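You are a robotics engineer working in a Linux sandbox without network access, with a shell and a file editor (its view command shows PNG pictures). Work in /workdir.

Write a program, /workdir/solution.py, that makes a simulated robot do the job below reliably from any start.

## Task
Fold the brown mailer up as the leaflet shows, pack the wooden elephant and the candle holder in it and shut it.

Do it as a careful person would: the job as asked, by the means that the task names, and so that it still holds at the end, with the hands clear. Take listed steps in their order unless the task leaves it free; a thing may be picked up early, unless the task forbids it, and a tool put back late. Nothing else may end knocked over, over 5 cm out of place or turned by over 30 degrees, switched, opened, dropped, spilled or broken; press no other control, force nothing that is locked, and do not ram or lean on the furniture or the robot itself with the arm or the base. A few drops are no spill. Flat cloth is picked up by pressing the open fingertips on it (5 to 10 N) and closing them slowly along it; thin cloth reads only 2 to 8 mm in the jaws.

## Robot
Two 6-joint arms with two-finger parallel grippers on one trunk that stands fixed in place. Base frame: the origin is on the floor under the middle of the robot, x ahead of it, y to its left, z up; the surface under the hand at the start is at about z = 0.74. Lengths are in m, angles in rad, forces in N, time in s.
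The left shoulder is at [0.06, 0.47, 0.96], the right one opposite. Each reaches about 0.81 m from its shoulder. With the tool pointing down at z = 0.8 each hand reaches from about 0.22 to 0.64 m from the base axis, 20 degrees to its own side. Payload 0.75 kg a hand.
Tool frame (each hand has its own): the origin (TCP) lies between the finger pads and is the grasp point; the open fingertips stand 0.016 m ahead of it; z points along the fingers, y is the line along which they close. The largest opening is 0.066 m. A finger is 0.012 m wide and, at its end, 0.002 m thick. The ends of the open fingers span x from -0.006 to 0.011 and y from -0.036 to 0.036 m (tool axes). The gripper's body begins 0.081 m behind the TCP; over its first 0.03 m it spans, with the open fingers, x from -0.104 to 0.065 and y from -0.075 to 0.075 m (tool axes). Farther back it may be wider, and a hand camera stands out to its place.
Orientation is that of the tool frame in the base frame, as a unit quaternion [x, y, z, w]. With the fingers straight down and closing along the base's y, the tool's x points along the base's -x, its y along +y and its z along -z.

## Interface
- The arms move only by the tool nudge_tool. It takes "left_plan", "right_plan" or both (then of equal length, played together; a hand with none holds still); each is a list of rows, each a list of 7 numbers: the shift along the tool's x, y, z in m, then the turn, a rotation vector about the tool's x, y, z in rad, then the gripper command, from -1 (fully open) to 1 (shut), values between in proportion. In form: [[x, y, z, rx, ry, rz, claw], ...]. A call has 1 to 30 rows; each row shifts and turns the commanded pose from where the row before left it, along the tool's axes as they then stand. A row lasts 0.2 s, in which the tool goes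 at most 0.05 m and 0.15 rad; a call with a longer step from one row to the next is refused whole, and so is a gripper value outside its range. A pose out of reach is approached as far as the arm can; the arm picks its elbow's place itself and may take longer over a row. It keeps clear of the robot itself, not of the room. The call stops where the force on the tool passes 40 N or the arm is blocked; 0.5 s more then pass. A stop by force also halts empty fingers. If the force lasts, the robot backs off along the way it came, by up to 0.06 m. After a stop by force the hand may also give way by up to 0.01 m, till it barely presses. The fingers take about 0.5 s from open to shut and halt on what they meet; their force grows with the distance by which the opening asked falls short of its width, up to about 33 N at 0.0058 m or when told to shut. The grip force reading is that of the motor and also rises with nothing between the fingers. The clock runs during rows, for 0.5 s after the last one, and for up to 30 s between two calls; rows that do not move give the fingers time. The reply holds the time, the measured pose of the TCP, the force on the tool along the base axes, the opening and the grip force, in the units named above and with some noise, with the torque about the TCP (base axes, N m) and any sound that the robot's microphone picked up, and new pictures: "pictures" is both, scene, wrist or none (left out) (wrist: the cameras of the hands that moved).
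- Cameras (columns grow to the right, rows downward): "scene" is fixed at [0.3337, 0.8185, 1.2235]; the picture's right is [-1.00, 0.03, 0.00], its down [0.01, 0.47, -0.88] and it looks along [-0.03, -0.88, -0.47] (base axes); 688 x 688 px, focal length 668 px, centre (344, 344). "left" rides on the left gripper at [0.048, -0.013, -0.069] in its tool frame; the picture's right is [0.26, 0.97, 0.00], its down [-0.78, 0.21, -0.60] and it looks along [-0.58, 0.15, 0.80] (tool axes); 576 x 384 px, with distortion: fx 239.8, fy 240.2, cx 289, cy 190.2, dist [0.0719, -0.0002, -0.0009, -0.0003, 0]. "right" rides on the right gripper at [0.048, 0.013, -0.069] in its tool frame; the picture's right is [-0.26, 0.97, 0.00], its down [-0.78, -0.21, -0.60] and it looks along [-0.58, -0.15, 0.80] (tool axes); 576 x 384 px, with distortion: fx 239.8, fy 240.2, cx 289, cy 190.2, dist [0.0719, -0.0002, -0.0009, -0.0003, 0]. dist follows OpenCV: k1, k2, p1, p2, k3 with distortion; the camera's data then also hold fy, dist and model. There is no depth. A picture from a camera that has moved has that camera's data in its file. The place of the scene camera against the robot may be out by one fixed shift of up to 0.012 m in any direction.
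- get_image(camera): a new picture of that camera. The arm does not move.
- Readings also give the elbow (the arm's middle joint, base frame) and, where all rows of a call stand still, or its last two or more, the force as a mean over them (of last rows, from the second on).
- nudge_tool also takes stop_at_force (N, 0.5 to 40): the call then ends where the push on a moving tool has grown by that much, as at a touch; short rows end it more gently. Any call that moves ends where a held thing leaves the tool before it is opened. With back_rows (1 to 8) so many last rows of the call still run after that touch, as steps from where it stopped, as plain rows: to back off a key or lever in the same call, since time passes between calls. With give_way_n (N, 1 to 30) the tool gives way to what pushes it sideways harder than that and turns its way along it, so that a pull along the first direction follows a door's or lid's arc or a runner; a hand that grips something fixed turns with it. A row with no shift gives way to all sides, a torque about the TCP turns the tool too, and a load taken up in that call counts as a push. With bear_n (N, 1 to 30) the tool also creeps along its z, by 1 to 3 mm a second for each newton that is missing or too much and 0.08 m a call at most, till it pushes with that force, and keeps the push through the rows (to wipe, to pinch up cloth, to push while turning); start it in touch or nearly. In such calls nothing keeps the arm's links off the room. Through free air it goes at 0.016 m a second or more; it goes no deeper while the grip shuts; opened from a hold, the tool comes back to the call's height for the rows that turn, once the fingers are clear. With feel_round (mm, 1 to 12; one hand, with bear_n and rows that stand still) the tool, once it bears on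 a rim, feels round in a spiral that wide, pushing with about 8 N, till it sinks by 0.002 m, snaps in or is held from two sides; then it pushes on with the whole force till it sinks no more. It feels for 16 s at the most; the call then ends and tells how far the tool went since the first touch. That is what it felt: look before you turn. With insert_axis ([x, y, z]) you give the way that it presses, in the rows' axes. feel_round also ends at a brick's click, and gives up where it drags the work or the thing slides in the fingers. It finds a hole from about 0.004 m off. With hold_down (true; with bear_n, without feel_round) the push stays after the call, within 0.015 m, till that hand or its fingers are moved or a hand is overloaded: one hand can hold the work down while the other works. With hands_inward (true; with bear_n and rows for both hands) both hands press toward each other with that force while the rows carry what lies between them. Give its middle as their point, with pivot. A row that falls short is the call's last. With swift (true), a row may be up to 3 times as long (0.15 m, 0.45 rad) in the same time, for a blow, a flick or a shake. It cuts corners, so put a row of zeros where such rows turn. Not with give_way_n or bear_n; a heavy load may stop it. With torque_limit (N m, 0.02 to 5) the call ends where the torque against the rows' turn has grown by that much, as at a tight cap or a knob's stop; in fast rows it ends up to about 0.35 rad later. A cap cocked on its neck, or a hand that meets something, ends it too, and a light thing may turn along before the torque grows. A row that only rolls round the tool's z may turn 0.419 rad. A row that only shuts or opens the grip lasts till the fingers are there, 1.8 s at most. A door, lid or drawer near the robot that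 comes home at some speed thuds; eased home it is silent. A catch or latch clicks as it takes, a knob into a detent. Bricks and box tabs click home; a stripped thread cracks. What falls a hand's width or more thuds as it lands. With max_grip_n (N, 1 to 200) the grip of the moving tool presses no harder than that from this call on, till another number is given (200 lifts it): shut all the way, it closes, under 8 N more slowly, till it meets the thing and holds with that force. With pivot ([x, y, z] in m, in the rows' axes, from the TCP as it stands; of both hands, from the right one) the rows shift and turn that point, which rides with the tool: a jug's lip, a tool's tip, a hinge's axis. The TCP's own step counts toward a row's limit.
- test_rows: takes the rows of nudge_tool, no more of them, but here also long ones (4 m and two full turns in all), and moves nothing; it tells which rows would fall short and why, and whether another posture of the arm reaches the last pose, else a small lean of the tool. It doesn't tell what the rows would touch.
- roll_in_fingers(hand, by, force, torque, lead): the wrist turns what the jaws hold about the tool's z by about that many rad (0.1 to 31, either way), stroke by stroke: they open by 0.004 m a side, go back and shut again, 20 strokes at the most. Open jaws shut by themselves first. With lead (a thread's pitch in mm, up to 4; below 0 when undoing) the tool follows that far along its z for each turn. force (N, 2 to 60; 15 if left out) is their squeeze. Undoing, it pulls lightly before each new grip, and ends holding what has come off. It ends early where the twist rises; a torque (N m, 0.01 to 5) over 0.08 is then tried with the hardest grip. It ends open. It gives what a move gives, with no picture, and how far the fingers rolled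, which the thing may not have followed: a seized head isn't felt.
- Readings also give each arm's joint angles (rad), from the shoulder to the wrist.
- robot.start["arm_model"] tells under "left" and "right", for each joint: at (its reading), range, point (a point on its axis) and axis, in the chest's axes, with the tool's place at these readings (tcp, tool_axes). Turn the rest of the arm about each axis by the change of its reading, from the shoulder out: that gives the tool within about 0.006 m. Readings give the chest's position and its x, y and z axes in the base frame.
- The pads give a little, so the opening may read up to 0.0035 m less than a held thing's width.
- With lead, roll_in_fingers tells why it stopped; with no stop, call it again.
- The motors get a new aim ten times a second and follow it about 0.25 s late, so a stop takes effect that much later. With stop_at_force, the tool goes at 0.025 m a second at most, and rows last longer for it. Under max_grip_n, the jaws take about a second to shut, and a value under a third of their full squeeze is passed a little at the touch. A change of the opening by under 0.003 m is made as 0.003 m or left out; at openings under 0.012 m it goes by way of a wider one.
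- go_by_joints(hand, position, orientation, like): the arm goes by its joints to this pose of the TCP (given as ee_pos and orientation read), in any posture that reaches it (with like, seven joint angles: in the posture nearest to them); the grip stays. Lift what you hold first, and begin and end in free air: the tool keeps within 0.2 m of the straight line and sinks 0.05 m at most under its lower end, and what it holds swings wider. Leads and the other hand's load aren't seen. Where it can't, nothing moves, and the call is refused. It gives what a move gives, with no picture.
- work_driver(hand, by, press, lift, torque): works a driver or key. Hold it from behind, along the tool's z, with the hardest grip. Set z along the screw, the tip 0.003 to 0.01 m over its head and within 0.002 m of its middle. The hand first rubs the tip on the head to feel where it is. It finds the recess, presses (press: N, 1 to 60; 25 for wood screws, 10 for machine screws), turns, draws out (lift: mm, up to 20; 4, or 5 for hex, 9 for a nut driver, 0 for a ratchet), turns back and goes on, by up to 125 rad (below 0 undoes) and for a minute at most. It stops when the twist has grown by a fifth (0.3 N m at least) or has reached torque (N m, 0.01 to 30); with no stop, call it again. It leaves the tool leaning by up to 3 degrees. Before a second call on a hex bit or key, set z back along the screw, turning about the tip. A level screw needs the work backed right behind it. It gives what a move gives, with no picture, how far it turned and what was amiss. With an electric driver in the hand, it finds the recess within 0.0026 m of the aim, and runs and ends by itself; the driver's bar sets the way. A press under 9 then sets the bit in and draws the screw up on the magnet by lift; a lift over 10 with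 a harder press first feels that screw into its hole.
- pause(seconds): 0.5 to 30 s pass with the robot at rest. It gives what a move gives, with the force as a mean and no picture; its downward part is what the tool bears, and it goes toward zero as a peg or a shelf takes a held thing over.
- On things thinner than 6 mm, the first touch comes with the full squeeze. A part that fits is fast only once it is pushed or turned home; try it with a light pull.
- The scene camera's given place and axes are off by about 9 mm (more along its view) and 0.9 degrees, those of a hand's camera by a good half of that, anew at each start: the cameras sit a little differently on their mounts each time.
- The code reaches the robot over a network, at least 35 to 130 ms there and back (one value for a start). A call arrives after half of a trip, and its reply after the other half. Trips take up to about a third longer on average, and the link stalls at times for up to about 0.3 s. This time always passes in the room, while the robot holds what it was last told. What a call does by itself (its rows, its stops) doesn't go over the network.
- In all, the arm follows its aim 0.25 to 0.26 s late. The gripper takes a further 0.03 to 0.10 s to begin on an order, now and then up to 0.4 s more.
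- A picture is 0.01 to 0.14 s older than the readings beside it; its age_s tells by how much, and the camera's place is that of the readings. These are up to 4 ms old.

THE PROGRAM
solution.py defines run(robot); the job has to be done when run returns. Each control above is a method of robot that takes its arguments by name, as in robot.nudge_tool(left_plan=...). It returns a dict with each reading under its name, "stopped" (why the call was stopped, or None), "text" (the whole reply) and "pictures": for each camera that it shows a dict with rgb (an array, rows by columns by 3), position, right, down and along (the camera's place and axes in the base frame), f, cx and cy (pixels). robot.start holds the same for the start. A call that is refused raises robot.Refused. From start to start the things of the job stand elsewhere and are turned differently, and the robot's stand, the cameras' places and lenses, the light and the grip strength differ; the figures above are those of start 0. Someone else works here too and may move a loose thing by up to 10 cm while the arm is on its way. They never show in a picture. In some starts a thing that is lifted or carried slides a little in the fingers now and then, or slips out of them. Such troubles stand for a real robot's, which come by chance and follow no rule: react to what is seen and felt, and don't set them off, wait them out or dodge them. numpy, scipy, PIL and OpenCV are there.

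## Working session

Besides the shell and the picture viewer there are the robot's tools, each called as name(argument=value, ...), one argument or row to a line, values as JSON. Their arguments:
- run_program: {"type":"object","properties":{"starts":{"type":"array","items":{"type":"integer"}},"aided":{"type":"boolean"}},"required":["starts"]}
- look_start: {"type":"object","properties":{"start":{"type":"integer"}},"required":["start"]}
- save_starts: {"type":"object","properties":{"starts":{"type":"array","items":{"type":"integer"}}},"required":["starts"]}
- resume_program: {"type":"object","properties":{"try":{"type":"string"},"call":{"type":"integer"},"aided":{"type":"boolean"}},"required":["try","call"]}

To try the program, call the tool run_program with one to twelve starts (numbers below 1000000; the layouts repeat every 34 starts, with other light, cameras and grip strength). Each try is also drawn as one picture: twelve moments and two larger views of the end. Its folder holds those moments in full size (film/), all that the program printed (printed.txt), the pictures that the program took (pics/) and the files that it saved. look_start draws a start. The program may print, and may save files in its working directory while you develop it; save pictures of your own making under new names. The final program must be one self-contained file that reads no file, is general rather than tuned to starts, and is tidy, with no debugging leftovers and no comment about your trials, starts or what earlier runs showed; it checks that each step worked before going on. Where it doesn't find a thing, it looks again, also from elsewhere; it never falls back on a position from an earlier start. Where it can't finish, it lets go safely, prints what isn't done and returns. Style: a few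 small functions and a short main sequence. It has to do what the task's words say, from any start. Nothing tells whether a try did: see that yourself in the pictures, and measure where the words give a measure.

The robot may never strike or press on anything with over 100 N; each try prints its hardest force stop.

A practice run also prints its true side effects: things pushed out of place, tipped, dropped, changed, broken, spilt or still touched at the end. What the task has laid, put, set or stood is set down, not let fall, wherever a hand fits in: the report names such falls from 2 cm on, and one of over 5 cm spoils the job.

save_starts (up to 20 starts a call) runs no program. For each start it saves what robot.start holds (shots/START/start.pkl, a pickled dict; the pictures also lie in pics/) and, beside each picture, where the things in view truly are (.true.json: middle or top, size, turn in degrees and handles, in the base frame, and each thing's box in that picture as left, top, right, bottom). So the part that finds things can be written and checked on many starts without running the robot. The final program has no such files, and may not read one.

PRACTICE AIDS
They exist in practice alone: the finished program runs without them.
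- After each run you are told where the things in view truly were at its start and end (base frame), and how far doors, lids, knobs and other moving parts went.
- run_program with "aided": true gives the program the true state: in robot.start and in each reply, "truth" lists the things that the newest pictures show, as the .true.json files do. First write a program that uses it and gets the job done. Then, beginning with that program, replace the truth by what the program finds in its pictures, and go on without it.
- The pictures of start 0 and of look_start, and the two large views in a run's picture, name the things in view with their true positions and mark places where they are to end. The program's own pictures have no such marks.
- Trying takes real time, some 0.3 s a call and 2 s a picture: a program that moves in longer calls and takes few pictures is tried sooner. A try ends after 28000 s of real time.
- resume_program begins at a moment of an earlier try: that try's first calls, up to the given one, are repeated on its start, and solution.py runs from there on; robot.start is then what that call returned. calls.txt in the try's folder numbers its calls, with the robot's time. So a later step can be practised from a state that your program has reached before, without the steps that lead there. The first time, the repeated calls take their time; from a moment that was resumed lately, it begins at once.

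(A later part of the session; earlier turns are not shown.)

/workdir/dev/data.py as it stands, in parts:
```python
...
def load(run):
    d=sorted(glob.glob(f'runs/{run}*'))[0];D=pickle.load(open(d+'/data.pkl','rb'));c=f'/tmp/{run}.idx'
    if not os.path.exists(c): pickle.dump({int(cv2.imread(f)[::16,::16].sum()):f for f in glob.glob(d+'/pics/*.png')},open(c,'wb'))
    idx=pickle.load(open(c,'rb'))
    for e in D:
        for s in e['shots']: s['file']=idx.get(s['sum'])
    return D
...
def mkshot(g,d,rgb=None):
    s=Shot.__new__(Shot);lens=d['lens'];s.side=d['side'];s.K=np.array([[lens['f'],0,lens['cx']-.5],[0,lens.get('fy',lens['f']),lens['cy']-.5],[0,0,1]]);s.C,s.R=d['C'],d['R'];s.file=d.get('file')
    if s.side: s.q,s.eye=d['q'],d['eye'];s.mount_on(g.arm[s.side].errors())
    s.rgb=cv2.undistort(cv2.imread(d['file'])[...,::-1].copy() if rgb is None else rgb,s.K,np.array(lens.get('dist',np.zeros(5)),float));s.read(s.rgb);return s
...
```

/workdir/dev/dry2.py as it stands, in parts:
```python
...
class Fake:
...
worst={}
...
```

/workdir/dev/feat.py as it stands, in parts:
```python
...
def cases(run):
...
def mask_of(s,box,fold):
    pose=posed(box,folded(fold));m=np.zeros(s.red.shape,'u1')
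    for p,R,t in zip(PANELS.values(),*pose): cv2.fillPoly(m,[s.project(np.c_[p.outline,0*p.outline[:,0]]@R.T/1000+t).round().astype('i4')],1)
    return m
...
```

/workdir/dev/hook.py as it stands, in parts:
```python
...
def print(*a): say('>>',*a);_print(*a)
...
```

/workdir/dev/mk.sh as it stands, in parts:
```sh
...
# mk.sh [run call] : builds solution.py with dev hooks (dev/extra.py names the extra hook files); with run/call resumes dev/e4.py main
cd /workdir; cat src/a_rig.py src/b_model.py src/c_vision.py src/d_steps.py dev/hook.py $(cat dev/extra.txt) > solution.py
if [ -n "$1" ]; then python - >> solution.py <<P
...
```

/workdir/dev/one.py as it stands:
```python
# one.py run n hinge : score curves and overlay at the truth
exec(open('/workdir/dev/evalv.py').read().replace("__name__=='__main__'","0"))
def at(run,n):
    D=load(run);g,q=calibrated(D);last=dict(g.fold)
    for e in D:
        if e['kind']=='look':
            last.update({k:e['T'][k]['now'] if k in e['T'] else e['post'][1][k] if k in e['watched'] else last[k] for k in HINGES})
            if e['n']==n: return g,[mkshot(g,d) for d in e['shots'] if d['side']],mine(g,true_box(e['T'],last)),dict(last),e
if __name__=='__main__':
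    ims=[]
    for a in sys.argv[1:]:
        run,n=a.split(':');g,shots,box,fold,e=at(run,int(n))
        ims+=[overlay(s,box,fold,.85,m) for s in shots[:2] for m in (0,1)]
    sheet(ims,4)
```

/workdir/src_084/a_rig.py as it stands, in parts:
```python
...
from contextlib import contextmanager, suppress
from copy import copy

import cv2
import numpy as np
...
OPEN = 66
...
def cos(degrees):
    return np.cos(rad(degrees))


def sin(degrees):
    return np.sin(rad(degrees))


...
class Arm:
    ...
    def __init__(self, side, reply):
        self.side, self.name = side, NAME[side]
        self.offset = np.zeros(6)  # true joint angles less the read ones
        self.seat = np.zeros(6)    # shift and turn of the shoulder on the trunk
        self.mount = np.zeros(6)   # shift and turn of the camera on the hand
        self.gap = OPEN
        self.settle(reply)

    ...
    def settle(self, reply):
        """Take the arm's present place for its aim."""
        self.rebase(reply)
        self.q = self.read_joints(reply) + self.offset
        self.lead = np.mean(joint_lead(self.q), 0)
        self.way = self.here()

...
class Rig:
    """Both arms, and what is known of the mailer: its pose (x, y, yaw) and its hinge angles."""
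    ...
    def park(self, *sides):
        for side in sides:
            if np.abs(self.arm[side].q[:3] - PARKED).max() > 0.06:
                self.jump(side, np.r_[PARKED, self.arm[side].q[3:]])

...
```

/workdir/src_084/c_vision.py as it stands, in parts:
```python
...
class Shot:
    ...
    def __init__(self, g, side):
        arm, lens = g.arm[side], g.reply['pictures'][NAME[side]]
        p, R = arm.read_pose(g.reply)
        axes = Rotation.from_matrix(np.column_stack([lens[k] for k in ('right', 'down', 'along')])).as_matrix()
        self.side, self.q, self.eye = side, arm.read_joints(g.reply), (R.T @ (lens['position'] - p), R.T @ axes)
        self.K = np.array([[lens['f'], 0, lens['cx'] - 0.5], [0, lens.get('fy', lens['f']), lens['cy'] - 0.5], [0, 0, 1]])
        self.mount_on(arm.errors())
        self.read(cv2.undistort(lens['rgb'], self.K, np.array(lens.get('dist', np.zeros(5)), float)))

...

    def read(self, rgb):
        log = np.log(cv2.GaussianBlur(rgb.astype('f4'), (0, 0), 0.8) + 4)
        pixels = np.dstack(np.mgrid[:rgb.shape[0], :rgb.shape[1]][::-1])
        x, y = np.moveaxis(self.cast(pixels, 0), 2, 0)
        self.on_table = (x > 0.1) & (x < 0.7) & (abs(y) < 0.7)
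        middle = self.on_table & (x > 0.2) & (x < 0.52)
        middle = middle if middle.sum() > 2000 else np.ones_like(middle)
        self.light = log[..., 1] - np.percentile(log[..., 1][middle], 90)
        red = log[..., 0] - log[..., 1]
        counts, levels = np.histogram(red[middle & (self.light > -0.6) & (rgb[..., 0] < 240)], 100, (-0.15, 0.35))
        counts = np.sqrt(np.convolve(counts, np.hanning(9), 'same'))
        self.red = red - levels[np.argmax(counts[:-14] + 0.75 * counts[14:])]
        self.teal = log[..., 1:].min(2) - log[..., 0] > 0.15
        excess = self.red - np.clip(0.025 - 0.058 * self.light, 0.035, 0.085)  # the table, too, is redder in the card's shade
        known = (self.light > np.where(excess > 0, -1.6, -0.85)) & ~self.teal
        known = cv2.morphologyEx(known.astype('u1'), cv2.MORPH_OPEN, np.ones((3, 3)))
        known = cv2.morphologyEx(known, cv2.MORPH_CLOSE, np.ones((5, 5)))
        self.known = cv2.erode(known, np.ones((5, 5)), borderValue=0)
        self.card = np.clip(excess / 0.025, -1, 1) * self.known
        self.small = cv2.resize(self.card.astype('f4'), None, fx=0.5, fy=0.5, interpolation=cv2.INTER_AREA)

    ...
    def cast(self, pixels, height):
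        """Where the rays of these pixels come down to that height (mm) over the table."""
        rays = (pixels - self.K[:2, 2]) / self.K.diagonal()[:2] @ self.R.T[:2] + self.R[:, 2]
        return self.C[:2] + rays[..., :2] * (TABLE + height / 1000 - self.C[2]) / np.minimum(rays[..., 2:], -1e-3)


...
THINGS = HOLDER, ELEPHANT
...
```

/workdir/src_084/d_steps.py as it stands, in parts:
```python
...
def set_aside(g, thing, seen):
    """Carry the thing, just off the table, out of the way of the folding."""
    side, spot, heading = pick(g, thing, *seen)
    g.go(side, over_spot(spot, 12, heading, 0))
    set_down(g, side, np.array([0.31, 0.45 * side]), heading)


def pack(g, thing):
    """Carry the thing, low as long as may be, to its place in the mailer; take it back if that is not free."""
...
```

View /workdir/runs/084_start48/film.png

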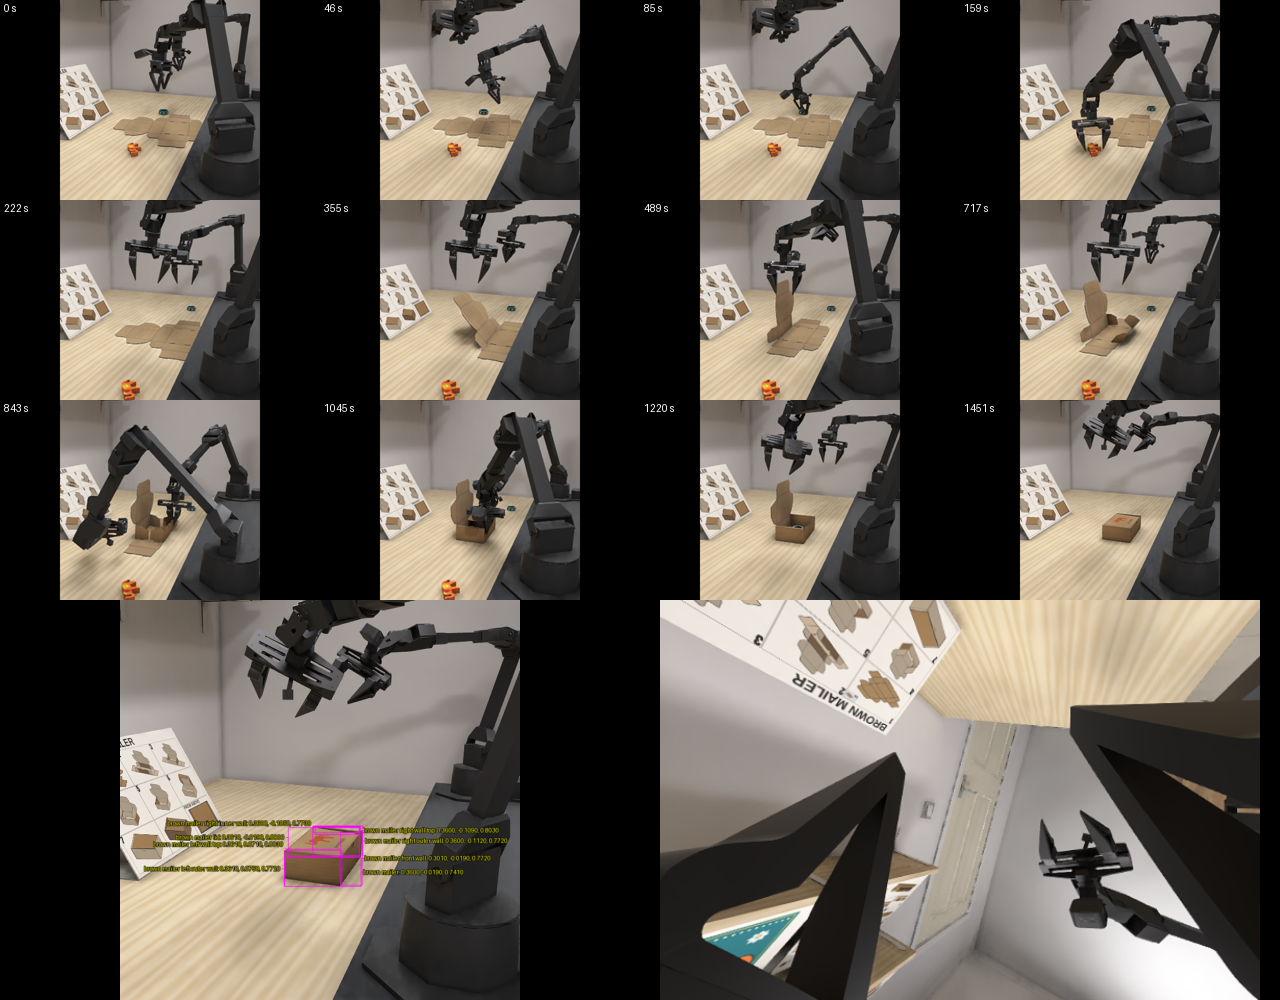

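```bash
cd /workdir; sed -n '/^def overlay/,/^def /p;/^def sheet/,/^def /p' dev/evalv.py | head -40; timeout 500 python dev/one.py 084_start48:107 084_start48:836; ls -t /tmp/*.png /tmp/*.jpg 2>/dev/null | head -2
```

```text
(no output)
```

```bash
cd /workdir; grep -n "def overlay" -A14 dev/*.py | head -50; grep -n "def sheet" -A6 dev/*.py | head -20; ls -lt pics | head -3
```

```text
dev/data.py:24:def overlay(s,box,fold,k=1.,mode=0):
dev/data.py-25-    im=s.rgb[...,::-1].copy() if not mode else cv2.cvtColor((s.card*100+128).astype('u1'),cv2.COLOR_GRAY2BGR);im=cv2.resize(im,None,fx=k,fy=k,interpolation=cv2.INTER_CUBIC)
dev/data.py-26-    _,_,px,n,inner=edges(s,posed(box,folded(fold)))
dev/data.py-27-    for p,i in zip(px,inner): cv2.circle(im,tuple(((p+.5)*k*16-8).astype(int)),12,(255,60,0) if i else (0,0,255),-1,shift=4)
dev/data.py-28-    return im
dev/data.py-29-def sheet(ims,cols,name='pics/a.png'):
dev/data.py-30-    ims=list(ims)
dev/data.py-31-    while len(ims)%cols: ims.append(ims[0]*0)
dev/data.py-32-    cv2.imwrite(name,np.vstack([np.hstack(ims[i:i+cols]) for i in range(0,len(ims),cols)]))
dev/data.py:29:def sheet(ims,cols,name='pics/a.png'):
dev/data.py-30-    ims=list(ims)
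dev/data.py-31-    while len(ims)%cols: ims.append(ims[0]*0)
dev/data.py-32-    cv2.imwrite(name,np.vstack([np.hstack(ims[i:i+cols]) for i in range(0,len(ims),cols)]))
total 8184
-rw-r--r-- 1 agent agent 1065739 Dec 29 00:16 a.png
-rw-r--r-- 1 agent agent 1425816 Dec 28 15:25 b.png
```

View /workdir/pics/a.png

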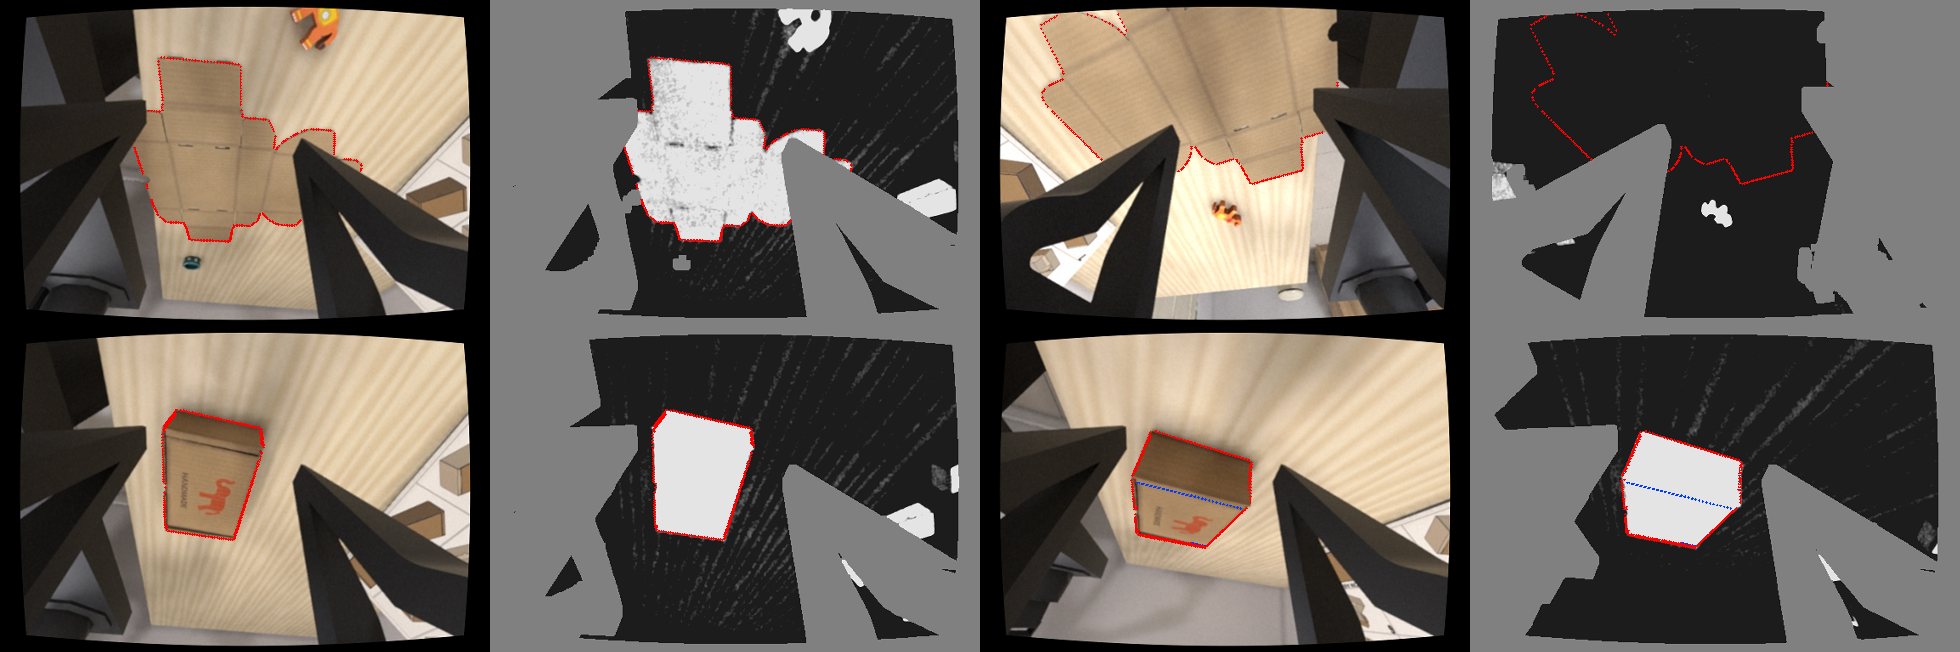

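```bash
cd /workdir; sed -n 1,23p dev/data.py; sed -n '/^def mask_of/,/^def /p' dev/feat.py; cat dev/masks.py | head -40
```

```text
# loads a run's data.pkl and attaches the pictures
import sys,os,pickle,json,glob,numpy as np
os.chdir('/workdir');exec(''.join(open(f'src/{f}.py').read() for f in('a_rig','b_model','c_vision','d_steps')))
np.set_printoptions(precision=2,suppress=True,linewidth=200)
_h=open('dev/hook.py').read();exec(_h[_h.index('SHORT='):_h.index('_call=Rig')]);exec(_h[_h.index('def foldline'):_h.index('_run=run')])
def load(run):
    d=sorted(glob.glob(f'runs/{run}*'))[0];D=pickle.load(open(d+'/data.pkl','rb'));c=f'/tmp/{run}.idx'
    if not os.path.exists(c): pickle.dump({int(cv2.imread(f)[::16,::16].sum()):f for f in glob.glob(d+'/pics/*.png')},open(c,'wb'))
    idx=pickle.load(open(c,'rb'))
    for e in D:
        for s in e['shots']: s['file']=idx.get(s['sum'])
    return D
import time
class G: pass
def fake(cal=None):
    g=G();g.arm={}
    for i,s in enumerate(NAME):
        a=Arm.__new__(Arm);a.side=s;a.offset,a.seat,a.mount=np.zeros((3,6));a.gap=66;a.q=np.zeros(6);a.way=Way(0,0,0,0);g.arm[s]=a
    g.fold=dict.fromkeys(HINGES,0.);g.locked={};return g
def mkshot(g,d,rgb=None):
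    s=Shot.__new__(Shot);lens=d['lens'];s.side=d['side'];s.K=np.array([[lens['f'],0,lens['cx']-.5],[0,lens.get('fy',lens['f']),lens['cy']-.5],[0,0,1]]);s.C,s.R=d['C'],d['R'];s.file=d.get('file')
    if s.side: s.q,s.eye=d['q'],d['eye'];s.mount_on(g.arm[s.side].errors())
    s.rgb=cv2.undistort(cv2.imread(d['file'])[...,::-1].copy() if rgb is None else rgb,s.K,np.array(lens.get('dist',np.zeros(5)),float));s.read(s.rgb);return s
def mask_of(s,box,fold):
    pose=posed(box,folded(fold));m=np.zeros(s.red.shape,'u1')
    for p,R,t in zip(PANELS.values(),*pose): cv2.fillPoly(m,[s.project(np.c_[p.outline,0*p.outline[:,0]]@R.T/1000+t).round().astype('i4')],1)
    return m
if __name__=='__main__':
  ims=[]
  for run in sys.argv[1].split(','):
    X=[];Y=[]
    for g,e,box,fold,_ in cases(run):
        for d in e['shots'][:2]:
            s=mkshot(g,d);m=mask_of(s,box,fold);log=np.log(cv2.GaussianBlur(s.rgb.astype('f4'),(0,0),.8)+4);gb=log[...,1]-log[...,2]
            tab=(s.known>0)&(abs(s.red)<.02)&(s.light>-.3)&s.on_table;gb-=np.median(gb[tab])
            x=s.cast(np.dstack(np.mgrid[:384,:576][::-1]),0)[...,0]
            ins=(cv2.erode(m,np.ones((7,7)))>0)&(s.known>0);out=(cv2.dilate(m,np.ones((9,9)))==0)&(cv2.dilate(m,np.ones((61,61)))>0)&(s.known>0)&s.on_table&(x<.52)&(x>.2)
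            for k,y in (ins,1),(out,0): F=np.c_[s.red[k],gb[k],s.light[k]][::11];X.append(F);Y.append(np.full(len(F),y))
    X=np.vstack(X);Y=np.concatenate(Y);row=[]
    for i,j,r in (0,1,[[-.1,.3],[-.2,.4]]),(0,2,[[-.1,.3],[-1.7,.3]]),(1,2,[[-.2,.4],[-1.7,.3]]):
        im=np.zeros((300,400,3),'u1')
        for y,c in (0,1),(1,2): H=np.histogram2d(X[Y==y,j],X[Y==y,i],(300,400),r[::-1])[0];im[...,c]=np.clip(np.log1p(H)*90,0,255)[::-1]
        im[:,int(400*-r[0][0]/(r[0][1]-r[0][0]))]=90;row.append(im)
    ims+=row
  sheet(ims,3)
exec(open('/workdir/dev/feat.py').read().replace("if __name__=='__main__':\n  ims","if 0:\n  ims"))
W=[]
for run in sys.argv[1].split(','):
    for g,e,box,fold,_ in cases(run):
        for i,d in enumerate(e['shots']):
            if not d['file']: continue
            s=mkshot(g,d);m=mask_of(s,box,fold);x=s.cast(np.dstack(np.mgrid[:384,:576][::-1]),0)[...,0]
            ins=(cv2.erode(m,np.ones((9,9)))>0)&(s.known>0);out=(cv2.dilate(m,np.ones((11,11)))==0)&(cv2.dilate(m,np.ones((61,61)))>0)&(s.known>0)&s.on_table&(x<.52)&(x>.2)
            if ins.sum()>500 and out.sum()>500: W.append((round(float(min(s.card[ins].mean(),-s.card[out].mean())),2),run,e['n'],i,round(float(s.card[ins].mean()),2),round(float(s.card[out].mean()),2),d['file']))
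W.sort();print(len(W),np.percentile([w[0] for w in W],[1,5,25,50]));[print(*w[1:6],w[6][-22:]) for w in W[:8]]
```

```bash
cd /workdir; cat > dev/levels.py <<'E'
# levels.py runs : per camera, the chosen redness level and the true table and card levels over all looks
exec(open('/workdir/dev/feat.py').read().replace("if __name__=='__main__':\n  ims","if 0:\n  ims"))
for run in sys.argv[1:]:
    W={1:[],-1:[]}
    for g,e,box,fold,_ in cases(run):
        for i,d in enumerate(e['shots']):
            if not d['file']: continue
            s=mkshot(g,d);m=mask_of(s,box,fold);x=s.cast(np.dstack(np.mgrid[:384,:576][::-1]),0)[...,0]
            log=np.log(cv2.GaussianBlur(s.rgb.astype('f4'),(0,0),.8)+4);red=log[...,0]-log[...,1]
            ins=(cv2.erode(m,np.ones((9,9)))>0)&(s.known>0);out=(cv2.dilate(m,np.ones((11,11)))==0)&(cv2.dilate(m,np.ones((61,61)))>0)&(s.known>0)&s.on_table&(x<.52)&(x>.2)
            if ins.sum()>500 and out.sum()>500: W[s.side].append(((red-s.red).mean(),np.median(red[out]),np.median(red[ins]),(s.rgb[...,0][out]>=240).mean(),s.card[ins].mean(),-s.card[out].mean()))
    for side,w in W.items():
        w=np.array(w);print(run[-7:],side,len(w),*[f'{k} '+'/'.join('%d'%(100*x) for x in np.percentile(w[:,j],[0,50,100])) for j,k in enumerate(('level','table','card','sat','in','out'))],sep='  ',flush=True)
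E
(timeout 560 python dev/levels.py 084_start48 084_start31 084_start35 084_start37 084_start40 > /tmp/l1.txt &  timeout 560 python dev/levels.py 084_start42 084_start45 084_start54 084_start57 084_start66 > /tmp/l2.txt; wait); cat /tmp/l1.txt /tmp/l2.txt
```

```text
start48  1  43  level 10/10/11  table 10/10/11  card 17/20/28  sat 0/0/22  in 81/94/100  out 94/97/99
start48  -1  39  level 9/9/17  table 4/9/10  card 16/18/24  sat 0/32/89  in -99/91/99  out 92/98/100
start31  1  39  level 3/4/5  table 3/4/5  card 11/13/20  sat 0/0/0  in 64/93/100  out 93/98/99
start31  -1  37  level 7/8/10  table 7/8/8  card 15/17/23  sat 0/2/46  in 57/95/100  out 93/98/100
start35  1  38  level 9/10/11  table 9/10/11  card 17/19/27  sat 0/0/0  in 78/93/100  out 93/97/99
start35  -1  36  level 10/10/11  table 9/10/10  card 17/19/25  sat 0/0/16  in 71/94/99  out 91/97/99
start37  1  38  level 8/9/10  table 8/9/10  card 17/18/25  sat 0/0/1  in 82/94/100  out 94/98/99
start37  -1  36  level 9/9/10  table 9/9/10  card 17/18/24  sat 0/0/21  in 83/93/100  out 94/98/99
start40  1  37  level 11/12/13  table 12/13/13  card 20/22/29  sat 0/0/24  in 90/96/100  out 92/97/99
start40  -1  35  level 13/13/14  table 11/13/14  card 21/23/30  sat 0/21/60  in 83/95/99  out 91/97/99
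start42  1  37  level 10/10/10  table 10/10/10  card 17/20/27  sat 0/0/42  in 84/92/99  out 90/96/99
start42  -1  35  level 11/12/13  table 10/12/13  card 19/21/27  sat 2/36/66  in 64/91/99  out 90/98/99
start45  1  38  level 9/10/10  table 9/10/10  card 17/19/26  sat 0/0/0  in 75/93/100  out 91/98/99
start45  -1  36  level 14/15/16  table 12/15/15  card 22/24/29  sat 0/29/63  in 59/91/99  out 92/99/99
start54  1  39  level 13/13/14  table 13/14/14  card 21/23/30  sat 0/0/0  in 83/94/100  out 91/98/99
start54  -1  37  level 11/12/12  table 11/12/12  card 19/21/26  sat 0/2/45  in 72/95/100  out 93/97/99
start57  1  37  level 6/7/7  table 7/7/8  card 14/17/24  sat 0/0/34  in 87/94/100  out 88/97/99
start57  -1  35  level 11/11/11  table 11/11/12  card 18/21/28  sat 0/0/24  in 92/97/100  out 86/95/99
start66  1  38  level 11/12/13  table 11/12/13  card 20/21/28  sat 0/0/31  in 78/92/100  out 88/98/99
start66  -1  36  level 11/11/12  table 11/12/12  card 20/21/27  sat 0/0/0  in 86/95/100  out 90/96/98
```

```bash
cd /workdir; for r in 071 074 077 079 084; do for d in runs/${r}_start*; do grep -h "look" $d/out.txt | tail -1 | grep -o "lid=[0-9/]* tk=[0-9/]*"; done; done | sort | uniq -c
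python - <<'E'
s=open('src/c_vision.py').read()
s=s.replace("self.read(cv2.undistort(lens['rgb'], self.K, np.array(lens.get('dist', np.zeros(5)), float)))","self.read(cv2.undistort(lens['rgb'], self.K, np.array(lens.get('dist', np.zeros(5)), float)), arm.tints)")
s=s.replace("def read(self, rgb):","def read(self, rgb, tints):")
s=s.replace("        self.red = red - levels[np.argmax(counts[:-14] + 0.75 * counts[14:])]\n","        tints.append(levels[np.argmax(counts[:-14] + 0.75 * counts[14:])])  # the lower of two peaks\n        self.red = red - median_low(tints)\n")
open('src/c_vision.py','w').write(s)
s=open('src/a_rig.py').read()
s=s.replace("from copy import copy\n","from copy import copy\nfrom statistics import median_low\n")
s=s.replace("        self.gap = OPEN\n        self.settle(reply)","        self.tints = []            # the table's redness in each picture of that camera\n        self.gap = OPEN\n        self.settle(reply)")
open('src/a_rig.py','w').write(s)
s=open('dev/data.py').read()
s=s.replace("a.gap=66;","a.gap=66;a.tints=[];").replace("s.read(s.rgb);","s.read(s.rgb,g.arm[s.side].tints);")
open('dev/data.py','w').write(s)
E
(timeout 560 python dev/levels.py 084_start48 084_start31 084_start35 084_start37 084_start40 > /tmp/l1.txt &  timeout 560 python dev/levels.py 084_start42 084_start45 084_start54 084_start57 084_start66 > /tmp/l2.txt; wait); cat /tmp/l1.txt /tmp/l2.txt
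```

```text
      1 lid=85/91 tk=79/88
      3 lid=85/91 tk=80/88
      6 lid=85/92 tk=80/88
      4 lid=85/92 tk=81/88
      1 lid=85/92 tk=82/88
      1 lid=86/91 tk=77/88
      2 lid=86/91 tk=78/88
      3 lid=86/91 tk=79/88
      1 lid=86/91 tk=80/88
      1 lid=86/92 tk=78/88
      5 lid=86/92 tk=79/88
      4 lid=86/92 tk=80/88
      1 lid=86/92 tk=83/88
      1 lid=87/92 tk=77/88
      2 lid=87/92 tk=78/88
      1 lid=87/92 tk=79/88
      1 lid=87/92 tk=80/88
      1 lid=88/91 tk=78/88
      2 lid=88/92 tk=78/88
start48  1  43  level 10/10/11  table 10/10/11  card 17/20/28  sat 0/0/22  in 89/94/100  out 90/97/99
start48  -1  39  level 9/9/15  table 4/9/10  card 16/18/24  sat 0/32/89  in -99/92/99  out 92/98/100
start31  1  39  level 4/5/5  table 3/4/5  card 11/13/20  sat 0/0/0  in 64/85/100  out 96/99/99
start31  -1  37  level 8/8/8  table 7/8/8  card 15/17/23  sat 0/2/46  in 72/93/100  out 93/99/99
start35  1  38  level 10/10/10  table 9/10/11  card 17/19/27  sat 0/0/0  in 78/91/100  out 94/97/99
start35  -1  36  level 10/10/10  table 9/10/10  card 17/19/25  sat 0/0/16  in 71/93/99  out 91/98/99
start37  1  38  level 9/10/10  table 8/9/10  card 17/18/25  sat 0/0/1  in 71/91/100  out 94/98/100
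start37  -1  36  level 9/9/10  table 9/9/10  card 17/18/24  sat 0/0/21  in 73/92/100  out 94/98/99
start40  1  37  level 12/12/12  table 12/13/13  card 20/22/29  sat 0/0/24  in 90/96/100  out 93/97/99
start40  -1  35  level 13/13/13  table 11/13/14  card 21/23/30  sat 0/21/60  in 83/94/99  out 91/97/99
start42  1  37  level 10/10/10  table 10/10/10  card 17/20/27  sat 0/0/42  in 84/92/99  out 92/97/99
start42  -1  35  level 11/12/12  table 10/12/13  card 19/21/27  sat 2/36/66  in 74/93/99  out 90/96/99
start45  1  38  level 10/10/10  table 9/10/10  card 17/19/26  sat 0/0/0  in 75/91/100  out 94/98/99
start45  -1  36  level 15/15/15  table 12/15/15  card 22/24/29  sat 0/29/63  in 65/91/99  out 92/99/99
start54  1  39  level 13/13/14  table 13/14/14  card 21/23/30  sat 0/0/0  in 82/93/100  out 95/98/99
start54  -1  37  level 12/12/12  table 11/12/12  card 19/21/26  sat 0/2/45  in 70/93/99  out 93/99/99
start57  1  37  level 7/7/7  table 7/7/8  card 14/17/24  sat 0/0/34  in 88/95/100  out 88/96/99
start57  -1  35  level 11/11/11  table 11/11/12  card 18/21/28  sat 0/0/24  in 88/96/100  out 88/96/98
start66  1  38  level 12/12/12  table 11/12/13  card 20/21/28  sat 0/0/31  in 67/91/100  out 94/99/99
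start66  -1  36  level 11/12/12  table 11/12/12  card 20/21/27  sat 0/0/0  in 77/94/100  out 90/97/99
```

```bash
cd /workdir; python - <<'E'
s=open('src/c_vision.py').read()
s=s.replace("        self.red = red - median_low(tints)\n","        self.red = red - median_low(tints) - np.clip(tints[-1] - median_low(tints), -0.01, 0.01)\n")
open('src/c_vision.py','w').write(s)
E
ls pics | head -40; python - <<'E'
import cv2,glob
f=sorted(glob.glob('/workdir/runs/084_start48/film/*'));print(f)
E
```

```text
a.png
b.png
m_scene.png
templ.png
['/workdir/runs/084_start48/film/00_0s.png', '/workdir/runs/084_start48/film/01_46s.png', '/workdir/runs/084_start48/film/02_85s.png', '/workdir/runs/084_start48/film/03_159s.png', '/workdir/runs/084_start48/film/04_222s.png', '/workdir/runs/084_start48/film/05_355s.png', '/workdir/runs/084_start48/film/06_489s.png', '/workdir/runs/084_start48/film/07_717s.png', '/workdir/runs/084_start48/film/08_843s.png', '/workdir/runs/084_start48/film/09_1045s.png', '/workdir/runs/084_start48/film/10_1220s.png', '/workdir/runs/084_start48/film/11_1451s.png']
```

```bash
cd /workdir; python - <<'E'
import cv2,glob,numpy as np,json
# the wrist picture with the most white paper in it
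best=[]
for d in ('084_start48','084_start40','084_start57'):
  for f in sorted(glob.glob(f'runs/{d}/pics/*.png'))[:30]:
    im=cv2.imread(f).astype(int);w=((im.min(2)>170)&(im.max(2)-im.min(2)<22)).mean();best.append((w,f))
best.sort(reverse=True);print(best[:6])
cv2.imwrite('pics/a.png',np.hstack([cv2.resize(cv2.imread(f),None,fx=1.6,fy=1.6,interpolation=cv2.INTER_CUBIC) for _,f in best[:2]]))
im=cv2.imread('start0/pics/000_scene.png');print(im.shape)
E
```

```text
[(np.float64(0.14709020543981483), 'runs/084_start48/pics/072_right.png'), (np.float64(0.1342140480324074), 'runs/084_start48/pics/076_right.png'), (np.float64(0.13048864293981483), 'runs/084_start48/pics/062_right.png'), (np.float64(0.12577763310185186), 'runs/084_start48/pics/000_right.png'), (np.float64(0.10542805989583333), 'runs/084_start48/pics/000_left.png'), (np.float64(0.10376880787037036), 'runs/084_start48/pics/122_right.png')]
(688, 688, 3)
```

View /workdir/pics/a.png

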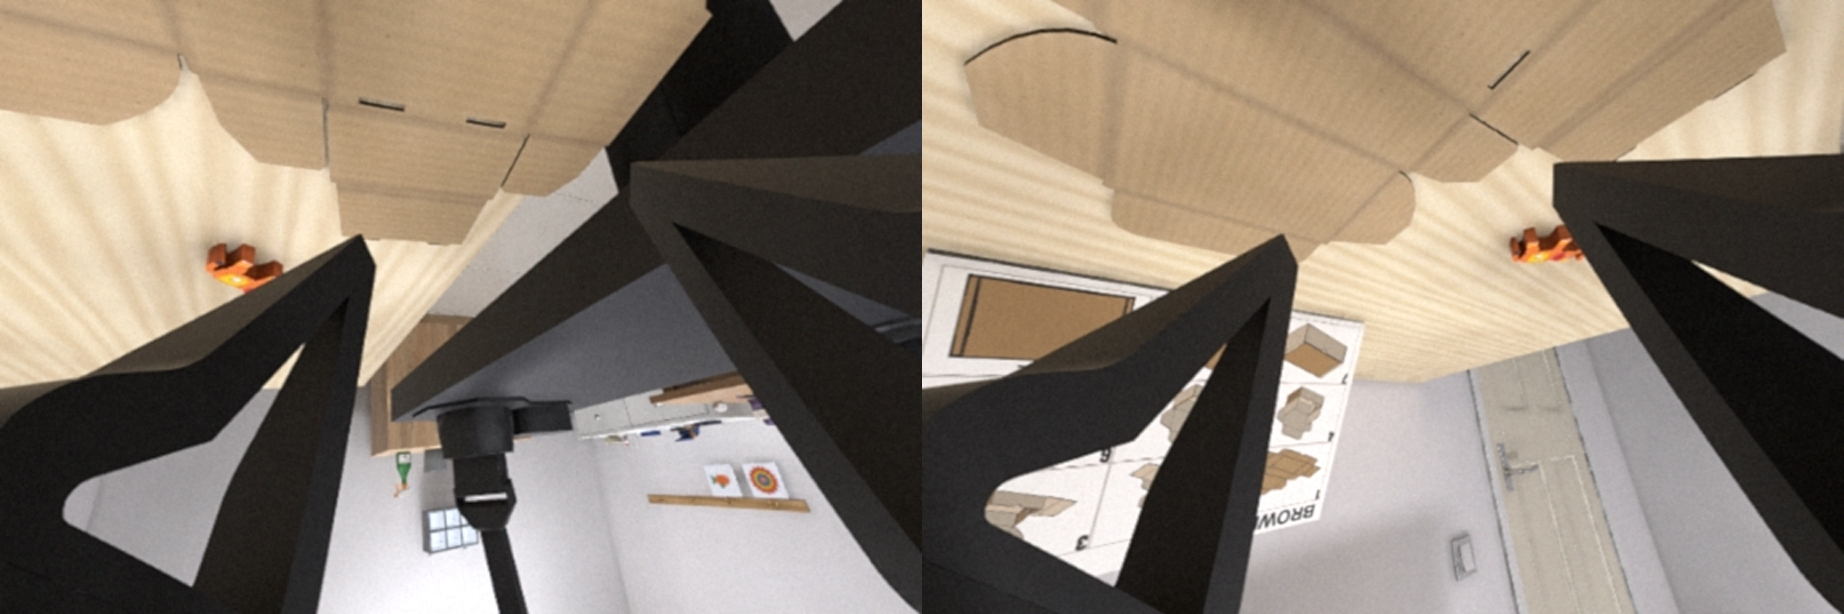

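```bash
cd /workdir; ls runs | head -6; python - <<'E'
import cv2,glob,numpy as np,json
best=[]
for f in glob.glob('runs/00[1-4]*/pics/*.png'):
    im=cv2.imread(f).astype(int);w=((im.min(2)>150)&(im.max(2)-im.min(2)<25)).mean();best.append((round(w,2),f))
best.sort(reverse=True);print(best[:6])
cv2.imwrite('pics/a.png',np.hstack([cv2.resize(cv2.imread(f)[::-1,::-1],(922,614),interpolation=cv2.INTER_CUBIC) for _,f in best[:2]]))
E
```

```text
002_start1
004_start5
005_start22
005_start39
005_start5
006_start5
[(np.float64(0.31), 'runs/004_start5/pics/008_left.png'), (np.float64(0.3), 'runs/004_start5/pics/009_left.png'), (np.float64(0.15), 'runs/004_start5/pics/011_left.png'), (np.float64(0.14), 'runs/004_start5/pics/000_left.png'), (np.float64(0.13), 'runs/004_start5/pics/014_scene.png'), (np.float64(0.13), 'runs/004_start5/pics/013_scene.png')]
```

View /workdir/pics/a.png

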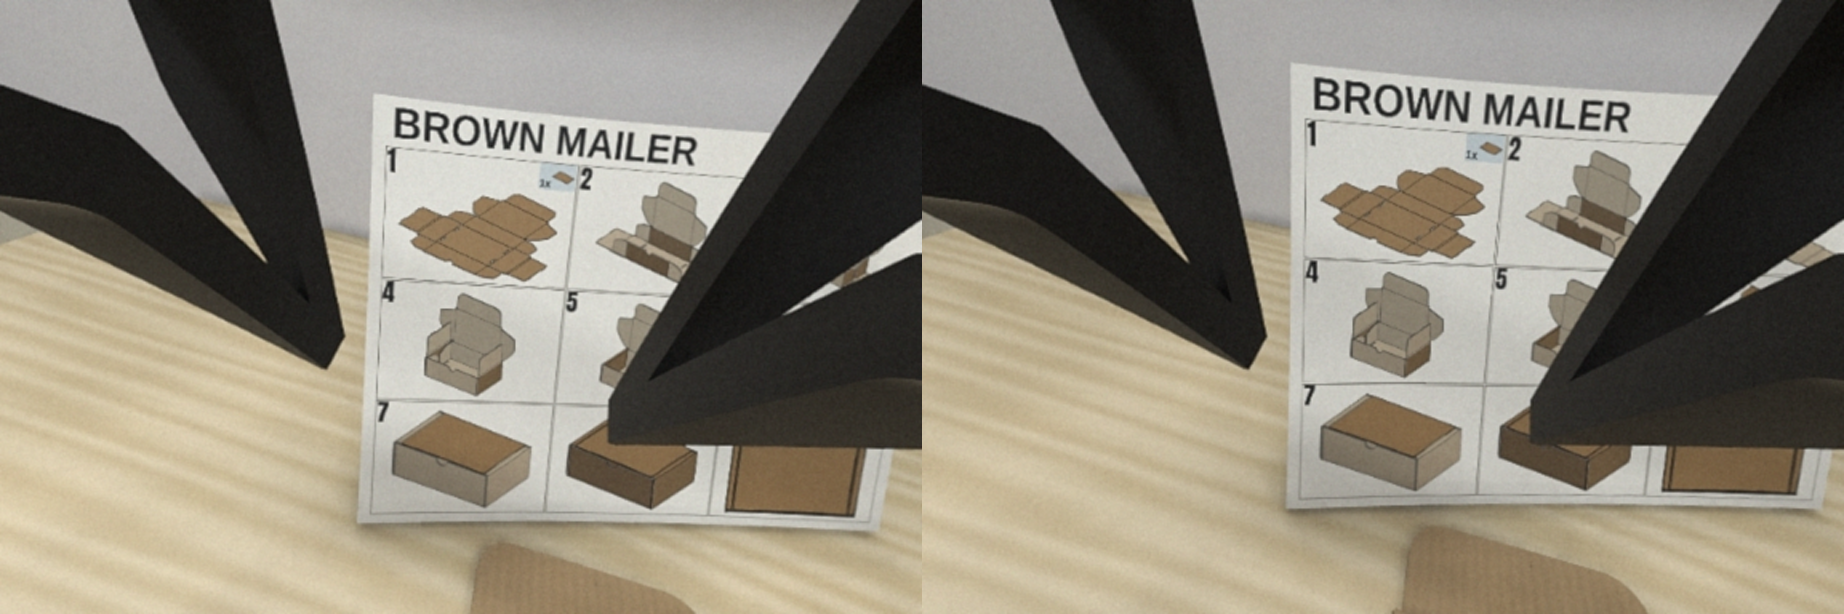

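```bash
cd /workdir; cat > dev/moves.py <<'E'
# moves.py runs : jumps of things between truths while no gripper holds them
import sys,glob,pickle,numpy as np
for d in sorted(x for a in sys.argv[1:] for x in glob.glob(f'/workdir/runs/{a}*')):
    try: L=pickle.load(open(d+'/log.pkl','rb'))
    except Exception: continue
    last={};o=[]
    for r in L:
        R=r['reply']
        for t in R.get('truth',[]):
            n=t['name']
            if n in('brown mailer','wooden elephant','candle holder'):
                c=np.array(t['centre'])
                if n in last:
                    c0,r0=last[n];j=np.linalg.norm(c-c0)*1000
                    tags={x['tag'].split(':')[0] for x in L[r0:r['n']]}
                    busy={'set_aside','set_down','pack'} if n!='brown mailer' else {'drag','hold_front','take_front'}
                    if j>(15 if n!='brown mailer' else 25) and not tags&busy and not(n!='brown mailer' and tags&{'lower','take_front','hold_front'} and abs(c[1])<.1): o.append(f"{n[:8]} #{r0}-{r['n']} {sorted(tags)} {j:.0f}mm")
                last[n]=c,r['n']
    if o: print(d[-11:],*o,sep=' | ')
E
python dev/moves.py 071 074 077 079 084 | cut -c1-260; grep -h ">>" runs/0{71,74,77,79,84}*/out.txt | cut -c1-110 | sed 's/row [0-9]*//' | sort | uniq -c | sort -rn | head -30
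```

```text
/071_start0 | brown ma #135-136 ['slide'] 45mm | brown ma #206-207 ['slide'] 59mm | brown ma #252-253 ['slide'] 61mm
/071_start1 | brown ma #135-136 ['slide'] 55mm | brown ma #247-248 ['slide'] 55mm | brown ma #293-294 ['slide'] 58mm
071_start10 | brown ma #135-136 ['slide'] 104mm | brown ma #224-225 ['slide'] 58mm | brown ma #270-271 ['slide'] 60mm | candle h #586-587 ['pick'] 78mm
071_start11 | brown ma #135-136 ['slide'] 86mm | brown ma #206-207 ['slide'] 56mm | brown ma #254-255 ['slide'] 59mm | candle h #568-569 ['pick'] 54mm | wooden e #646-647 ['look'] 24mm | candle h #646-647 ['look'] 23mm
071_start12 | brown ma #112-113 ['slide'] 87mm | brown ma #183-184 ['slide'] 51mm | brown ma #232-233 ['slide'] 59mm
071_start13 | brown ma #134-135 ['slide'] 66mm | brown ma #228-229 ['slide'] 57mm | brown ma #250-251 ['crease_back'] 88mm
071_start14 | wooden e #110-111 ['pick'] 58mm | brown ma #167-168 ['slide'] 113mm | brown ma #261-262 ['slide'] 62mm
/071_start2 | brown ma #109-110 ['slide'] 29mm | brown ma #216-217 ['slide'] 63mm | brown ma #262-263 ['slide'] 60mm | candle h #586-587 ['pick'] 95mm
071_start25 | brown ma #138-139 ['slide'] 76mm | brown ma #161-162 ['slide'] 61mm | brown ma #184-185 ['prise'] 33mm | brown ma #212-213 ['raise_back'] 699mm
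/071_start3 | brown ma #135-136 ['slide'] 43mm | brown ma #229-230 ['slide'] 55mm | brown ma #275-276 ['slide'] 57mm
/071_start8 | brown ma #109-110 ['slide'] 84mm | brown ma #180-181 ['slide'] 57mm | brown ma #226-227 ['slide'] 58mm
/071_start9 | brown ma #229-230 ['slide'] 60mm | brown ma #275-276 ['slide'] 60mm | wooden e #622-623 ['pick'] 41mm
074_start14 | candle h #609-610 ['lower'] 256mm | wooden e #637-638 ['lower'] 272mm
074_start25 | candle h #607-608 ['lower'] 271mm | wooden e #638-639 ['lower'] 259mm
077_start16 | brown ma #403-404 ['fold_ear'] 27mm | brown ma #405-406 ['look'] 26mm | candle h #644-645 ['lower'] 273mm | wooden e #672-673 ['lower'] 236mm | wooden e #673-674 ['lower'] 19mm
077_start19 | wooden e #108-109 ['lower'] 84mm
077_start20 | candle h #76-77 ['lower'] 76mm | candle h #633-634 ['lower'] 227mm | wooden e #662-663 ['lower'] 20mm
077_start21 | candle h #612-613 ['lower'] 271mm | wooden e #644-645 ['lower'] 42mm
077_start24 | candle h #612-613 ['lower'] 265mm | wooden e #640-641 ['lower'] 275mm
077_start26 | brown ma #402-403 ['fold_ear'] 29mm | candle h #638-639 ['lower'] 271mm | wooden e #694-695 ['lower'] 169mm
079_start21 | brown ma #375-376 ['fold_ear'] 27mm | brown ma #377-378 ['fold_ear'] 26mm | candle h #624-625 ['lower'] 274mm | wooden e #653-654 ['lower'] 41mm
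079_start24 | candle h #584-585 ['lower'] 268mm | wooden e #612-613 ['lower'] 272mm
079_start28 | candle h #587-588 ['lower'] 270mm | wooden e #616-617 ['lower'] 60mm
079_start29 | candle h #621-622 ['lower'] 267mm | wooden e #649-650 ['lower'] 270mm
079_start30 | candle h #79-80 ['lower'] 60mm
084_start31 | wooden e #641-642 ['lower'] 75mm
084_start35 | candle h #770-771 ['shut'] 16mm
084_start40 | candle h #593-594 ['lower'] 268mm | wooden e #622-623 ['lower'] 43mm
084_start42 | candle h #565-566 ['lower'] 273mm | wooden e #591-592 ['pick'] 74mm | wooden e #620-621 ['lower'] 19mm
084_start48 | candle h #658-659 ['lower'] 269mm | wooden e #686-687 ['lower'] 272mm | wooden e #812-813 ['shut'] 17mm | candle h #812-813 ['shut'] 16mm
084_start54 | candle h #76-77 ['lower'] 56mm
084_start57 | candle h #591-592 ['lower'] 270mm | wooden e #620-621 ['lower'] 62mm
     41 >> The mailer is folded, packed and shut.
      5 >> shut the lid: out of reach
      5 >> raise the front wall: a joint of the left arm is at its end
      4 >> slide the blank into place: it found no way there; nothing moved
      4 >> raise the back wall: stopped in  (right hand): the force on the tool passed its limit at 40 N (the rea
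      3 >> pack the candle holder: the candle holder is not in the fingers
      2 >> set the candle holder aside: the candle holder is not in the fingers
      2 >> raise the front wall: stopped in  (left hand): the force on the tool passed its limit at 40 N (the re
      2 >> pack the wooden elephant: the wooden elephant is not in the fingers
      2 >> pack the wooden elephant: the wooden elephant has slipped out
      2 >> pack the candle holder: the candle holder has slipped out
      2 >> crease the back wall: stopped (right hand): the force on the tool passed its limit at 40 N (the readings ar
      1 >> set the wooden elephant aside: the wooden elephant is not in the fingers
      1 >> set the wooden elephant aside: stopped in  (left hand): the force on the tool passed its limit at 40 N
      1 >> set the candle holder aside: stopped in  (right hand): the force on the tool passed its limit at 44 N 
      1 >> raise the front wall: stopped in  (left hand): the force on the tool passed its limit at 40 N (the rea
      1 >> pack the wooden elephant: stopped in  (left hand): the force on the tool passed its limit at 48 N (the
      1 >> lift a wing: stopped in  (left hand): the force on the tool passed its limit at 40 N (the readings ar
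      1 >> latch the left inner wall: stopped in  (left hand): the force on the tool passed its limit at 40 N (th
      1 >> crease the back wall: stopped in  (right hand): the force on the tool passed its limit at 41 N (the re
      1 >> crease the back wall: stopped in  (right hand): the force on the tool passed its limit at 40 N (the re
      1 >> crease the back wall: stopped (right hand): the force on the tool passed its limit at 45 N (the readings ar
      1 >> Not done: slide the blank into place, and all that follows it.
      1 >> Not done: shut the lid, and all that follows it.
      1 >> Not done: raise the right outer wall, and all that follows it.
      1 >> Not done: raise the front wall, and all that follows it.
      1 >> Not done: latch the left inner wall, and all that follows it.
      1 >> Not done: find the mailer, and all that follows it.
      1 >> Not done: crease the back wall, and all that follows it.
```

```bash
cd /workdir; cat > dev/drypick.py <<'E'
# kinematic dry run of set_aside and pack over the places that a thing may be moved to
import sys;sys.argv=['x','none'];exec(open('/workdir/dev/dry2.py').read())
FULL=False;starts={}
for L in range(34):
    T={t['name']:t for f in glob.glob(f'shots/{L}/pics/*.true.json') for t in json.load(open(f))['things']}
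    for t in THINGS: starts.setdefault(t.name,[]).append(T[t.name]['centre'][:2])
for k,v in starts.items(): print(k,np.min(v,0),np.max(v,0))
rng=np.random.default_rng(0);bad=0
for i in range(300):
    G=g=Rig(Fake(0));g.n=0;g.held=46;g.park(1,-1);t=THINGS[i%2];packing=i%4>1;g.box=np.array([.385,0,0])
    base=np.array([.31,.45*np.sign(t.berth)]) if packing else np.array(starts[t.name][rng.integers(34)])
    a=rng.uniform(0,6.28);spot=base+rng.uniform(.07,.1)*np.array([np.cos(a),np.sin(a)]);yaw=rng.uniform(-180,180);g.things={t.name:(spot,yaw)};g.layout=(t.name[:6],packing,*spot.round(2).tolist(),round(yaw))
    try: pack(g,t) if packing else set_aside(g,t,(spot,yaw))
    except Blocked as e:
        import traceback;print(g.layout,e,[f'{f.name}:{f.lineno}' for f in traceback.extract_tb(e.__traceback__)][1:4])
for k,v in worst.items(): print(*k[0],k[1],v)
E
timeout 550 python dev/drypick.py | cut -c1-170 | tail -50
```

```text
candle holder [ 0.284 -0.397] [ 0.444 -0.206]
wooden elephant [0.288 0.196] [0.454 0.448]
lower 1139 l.finger/plat (0, ('wooden', False, 0.21, 0.49, 22))
lower 1139 l.cam/plat (3, ('wooden', True, 0.21, 0.46, 156))
pick 1162 l.cam/plat (3, ('wooden', True, 0.21, 0.46, 156))
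lower 1139 r.finger/plat (0, ('candle', True, 0.22, -0.41, 0))
lower 1139 r.cam/plat (1, ('candle', False, 0.2, -0.26, 22))
lower 1139 r.rail/plat (8, ('candle', False, 0.2, -0.26, 22))
pick 1162 r.rail/plat (8, ('candle', False, 0.2, -0.26, 22))
pick 1162 r.cam/plat (1, ('candle', False, 0.2, -0.26, 22))
lower 1139 l.tip/plat (0, ('wooden', True, 0.22, 0.46, 73))
pick 1162 l.finger/plat (0, ('wooden', True, 0.22, 0.47, 65))
set_aside 1178 l.cam/plat (11, ('wooden', False, 0.21, 0.49, 22))
set_aside 1178 l.finger/plat (9, ('wooden', False, 0.21, 0.49, 22))
pick 1151 r.tip/plat (2, ('candle', False, 0.2, -0.26, 22))
pick 1154 r.tip/plat (2, ('candle', False, 0.2, -0.26, 22))
lower 1139 r.tip/plat (0, ('candle', False, 0.2, -0.26, 22))
pick 1162 r.finger/plat (1, ('candle', False, 0.2, -0.26, 22))
set_aside 1178 r.cam/plat (9, ('candle', False, 0.2, -0.26, 22))
set_aside 1178 r.finger/plat (1, ('candle', False, 0.2, -0.26, 22))
lower 1139 l.rail/plat (5, ('wooden', False, 0.24, 0.3, -121))
pick 1162 l.rail/plat (5, ('wooden', False, 0.24, 0.3, -121))
lower 1139 l.bigcam/plat (8, ('wooden', True, 0.22, 0.42, 76))
pick 1162 l.bigcam/plat (8, ('wooden', True, 0.22, 0.42, 76))
pick 1151 l.tip/plat (4, ('wooden', True, 0.22, 0.46, 73))
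pick 1151 l.finger/plat (10, ('wooden', True, 0.22, 0.46, 73))
pick 1154 l.tip/plat (4, ('wooden', True, 0.22, 0.46, 73))
pick 1154 l.finger/plat (10, ('wooden', True, 0.22, 0.46, 73))
pack 1193 l.finger/plat (0, ('wooden', True, 0.22, 0.47, 65))
```

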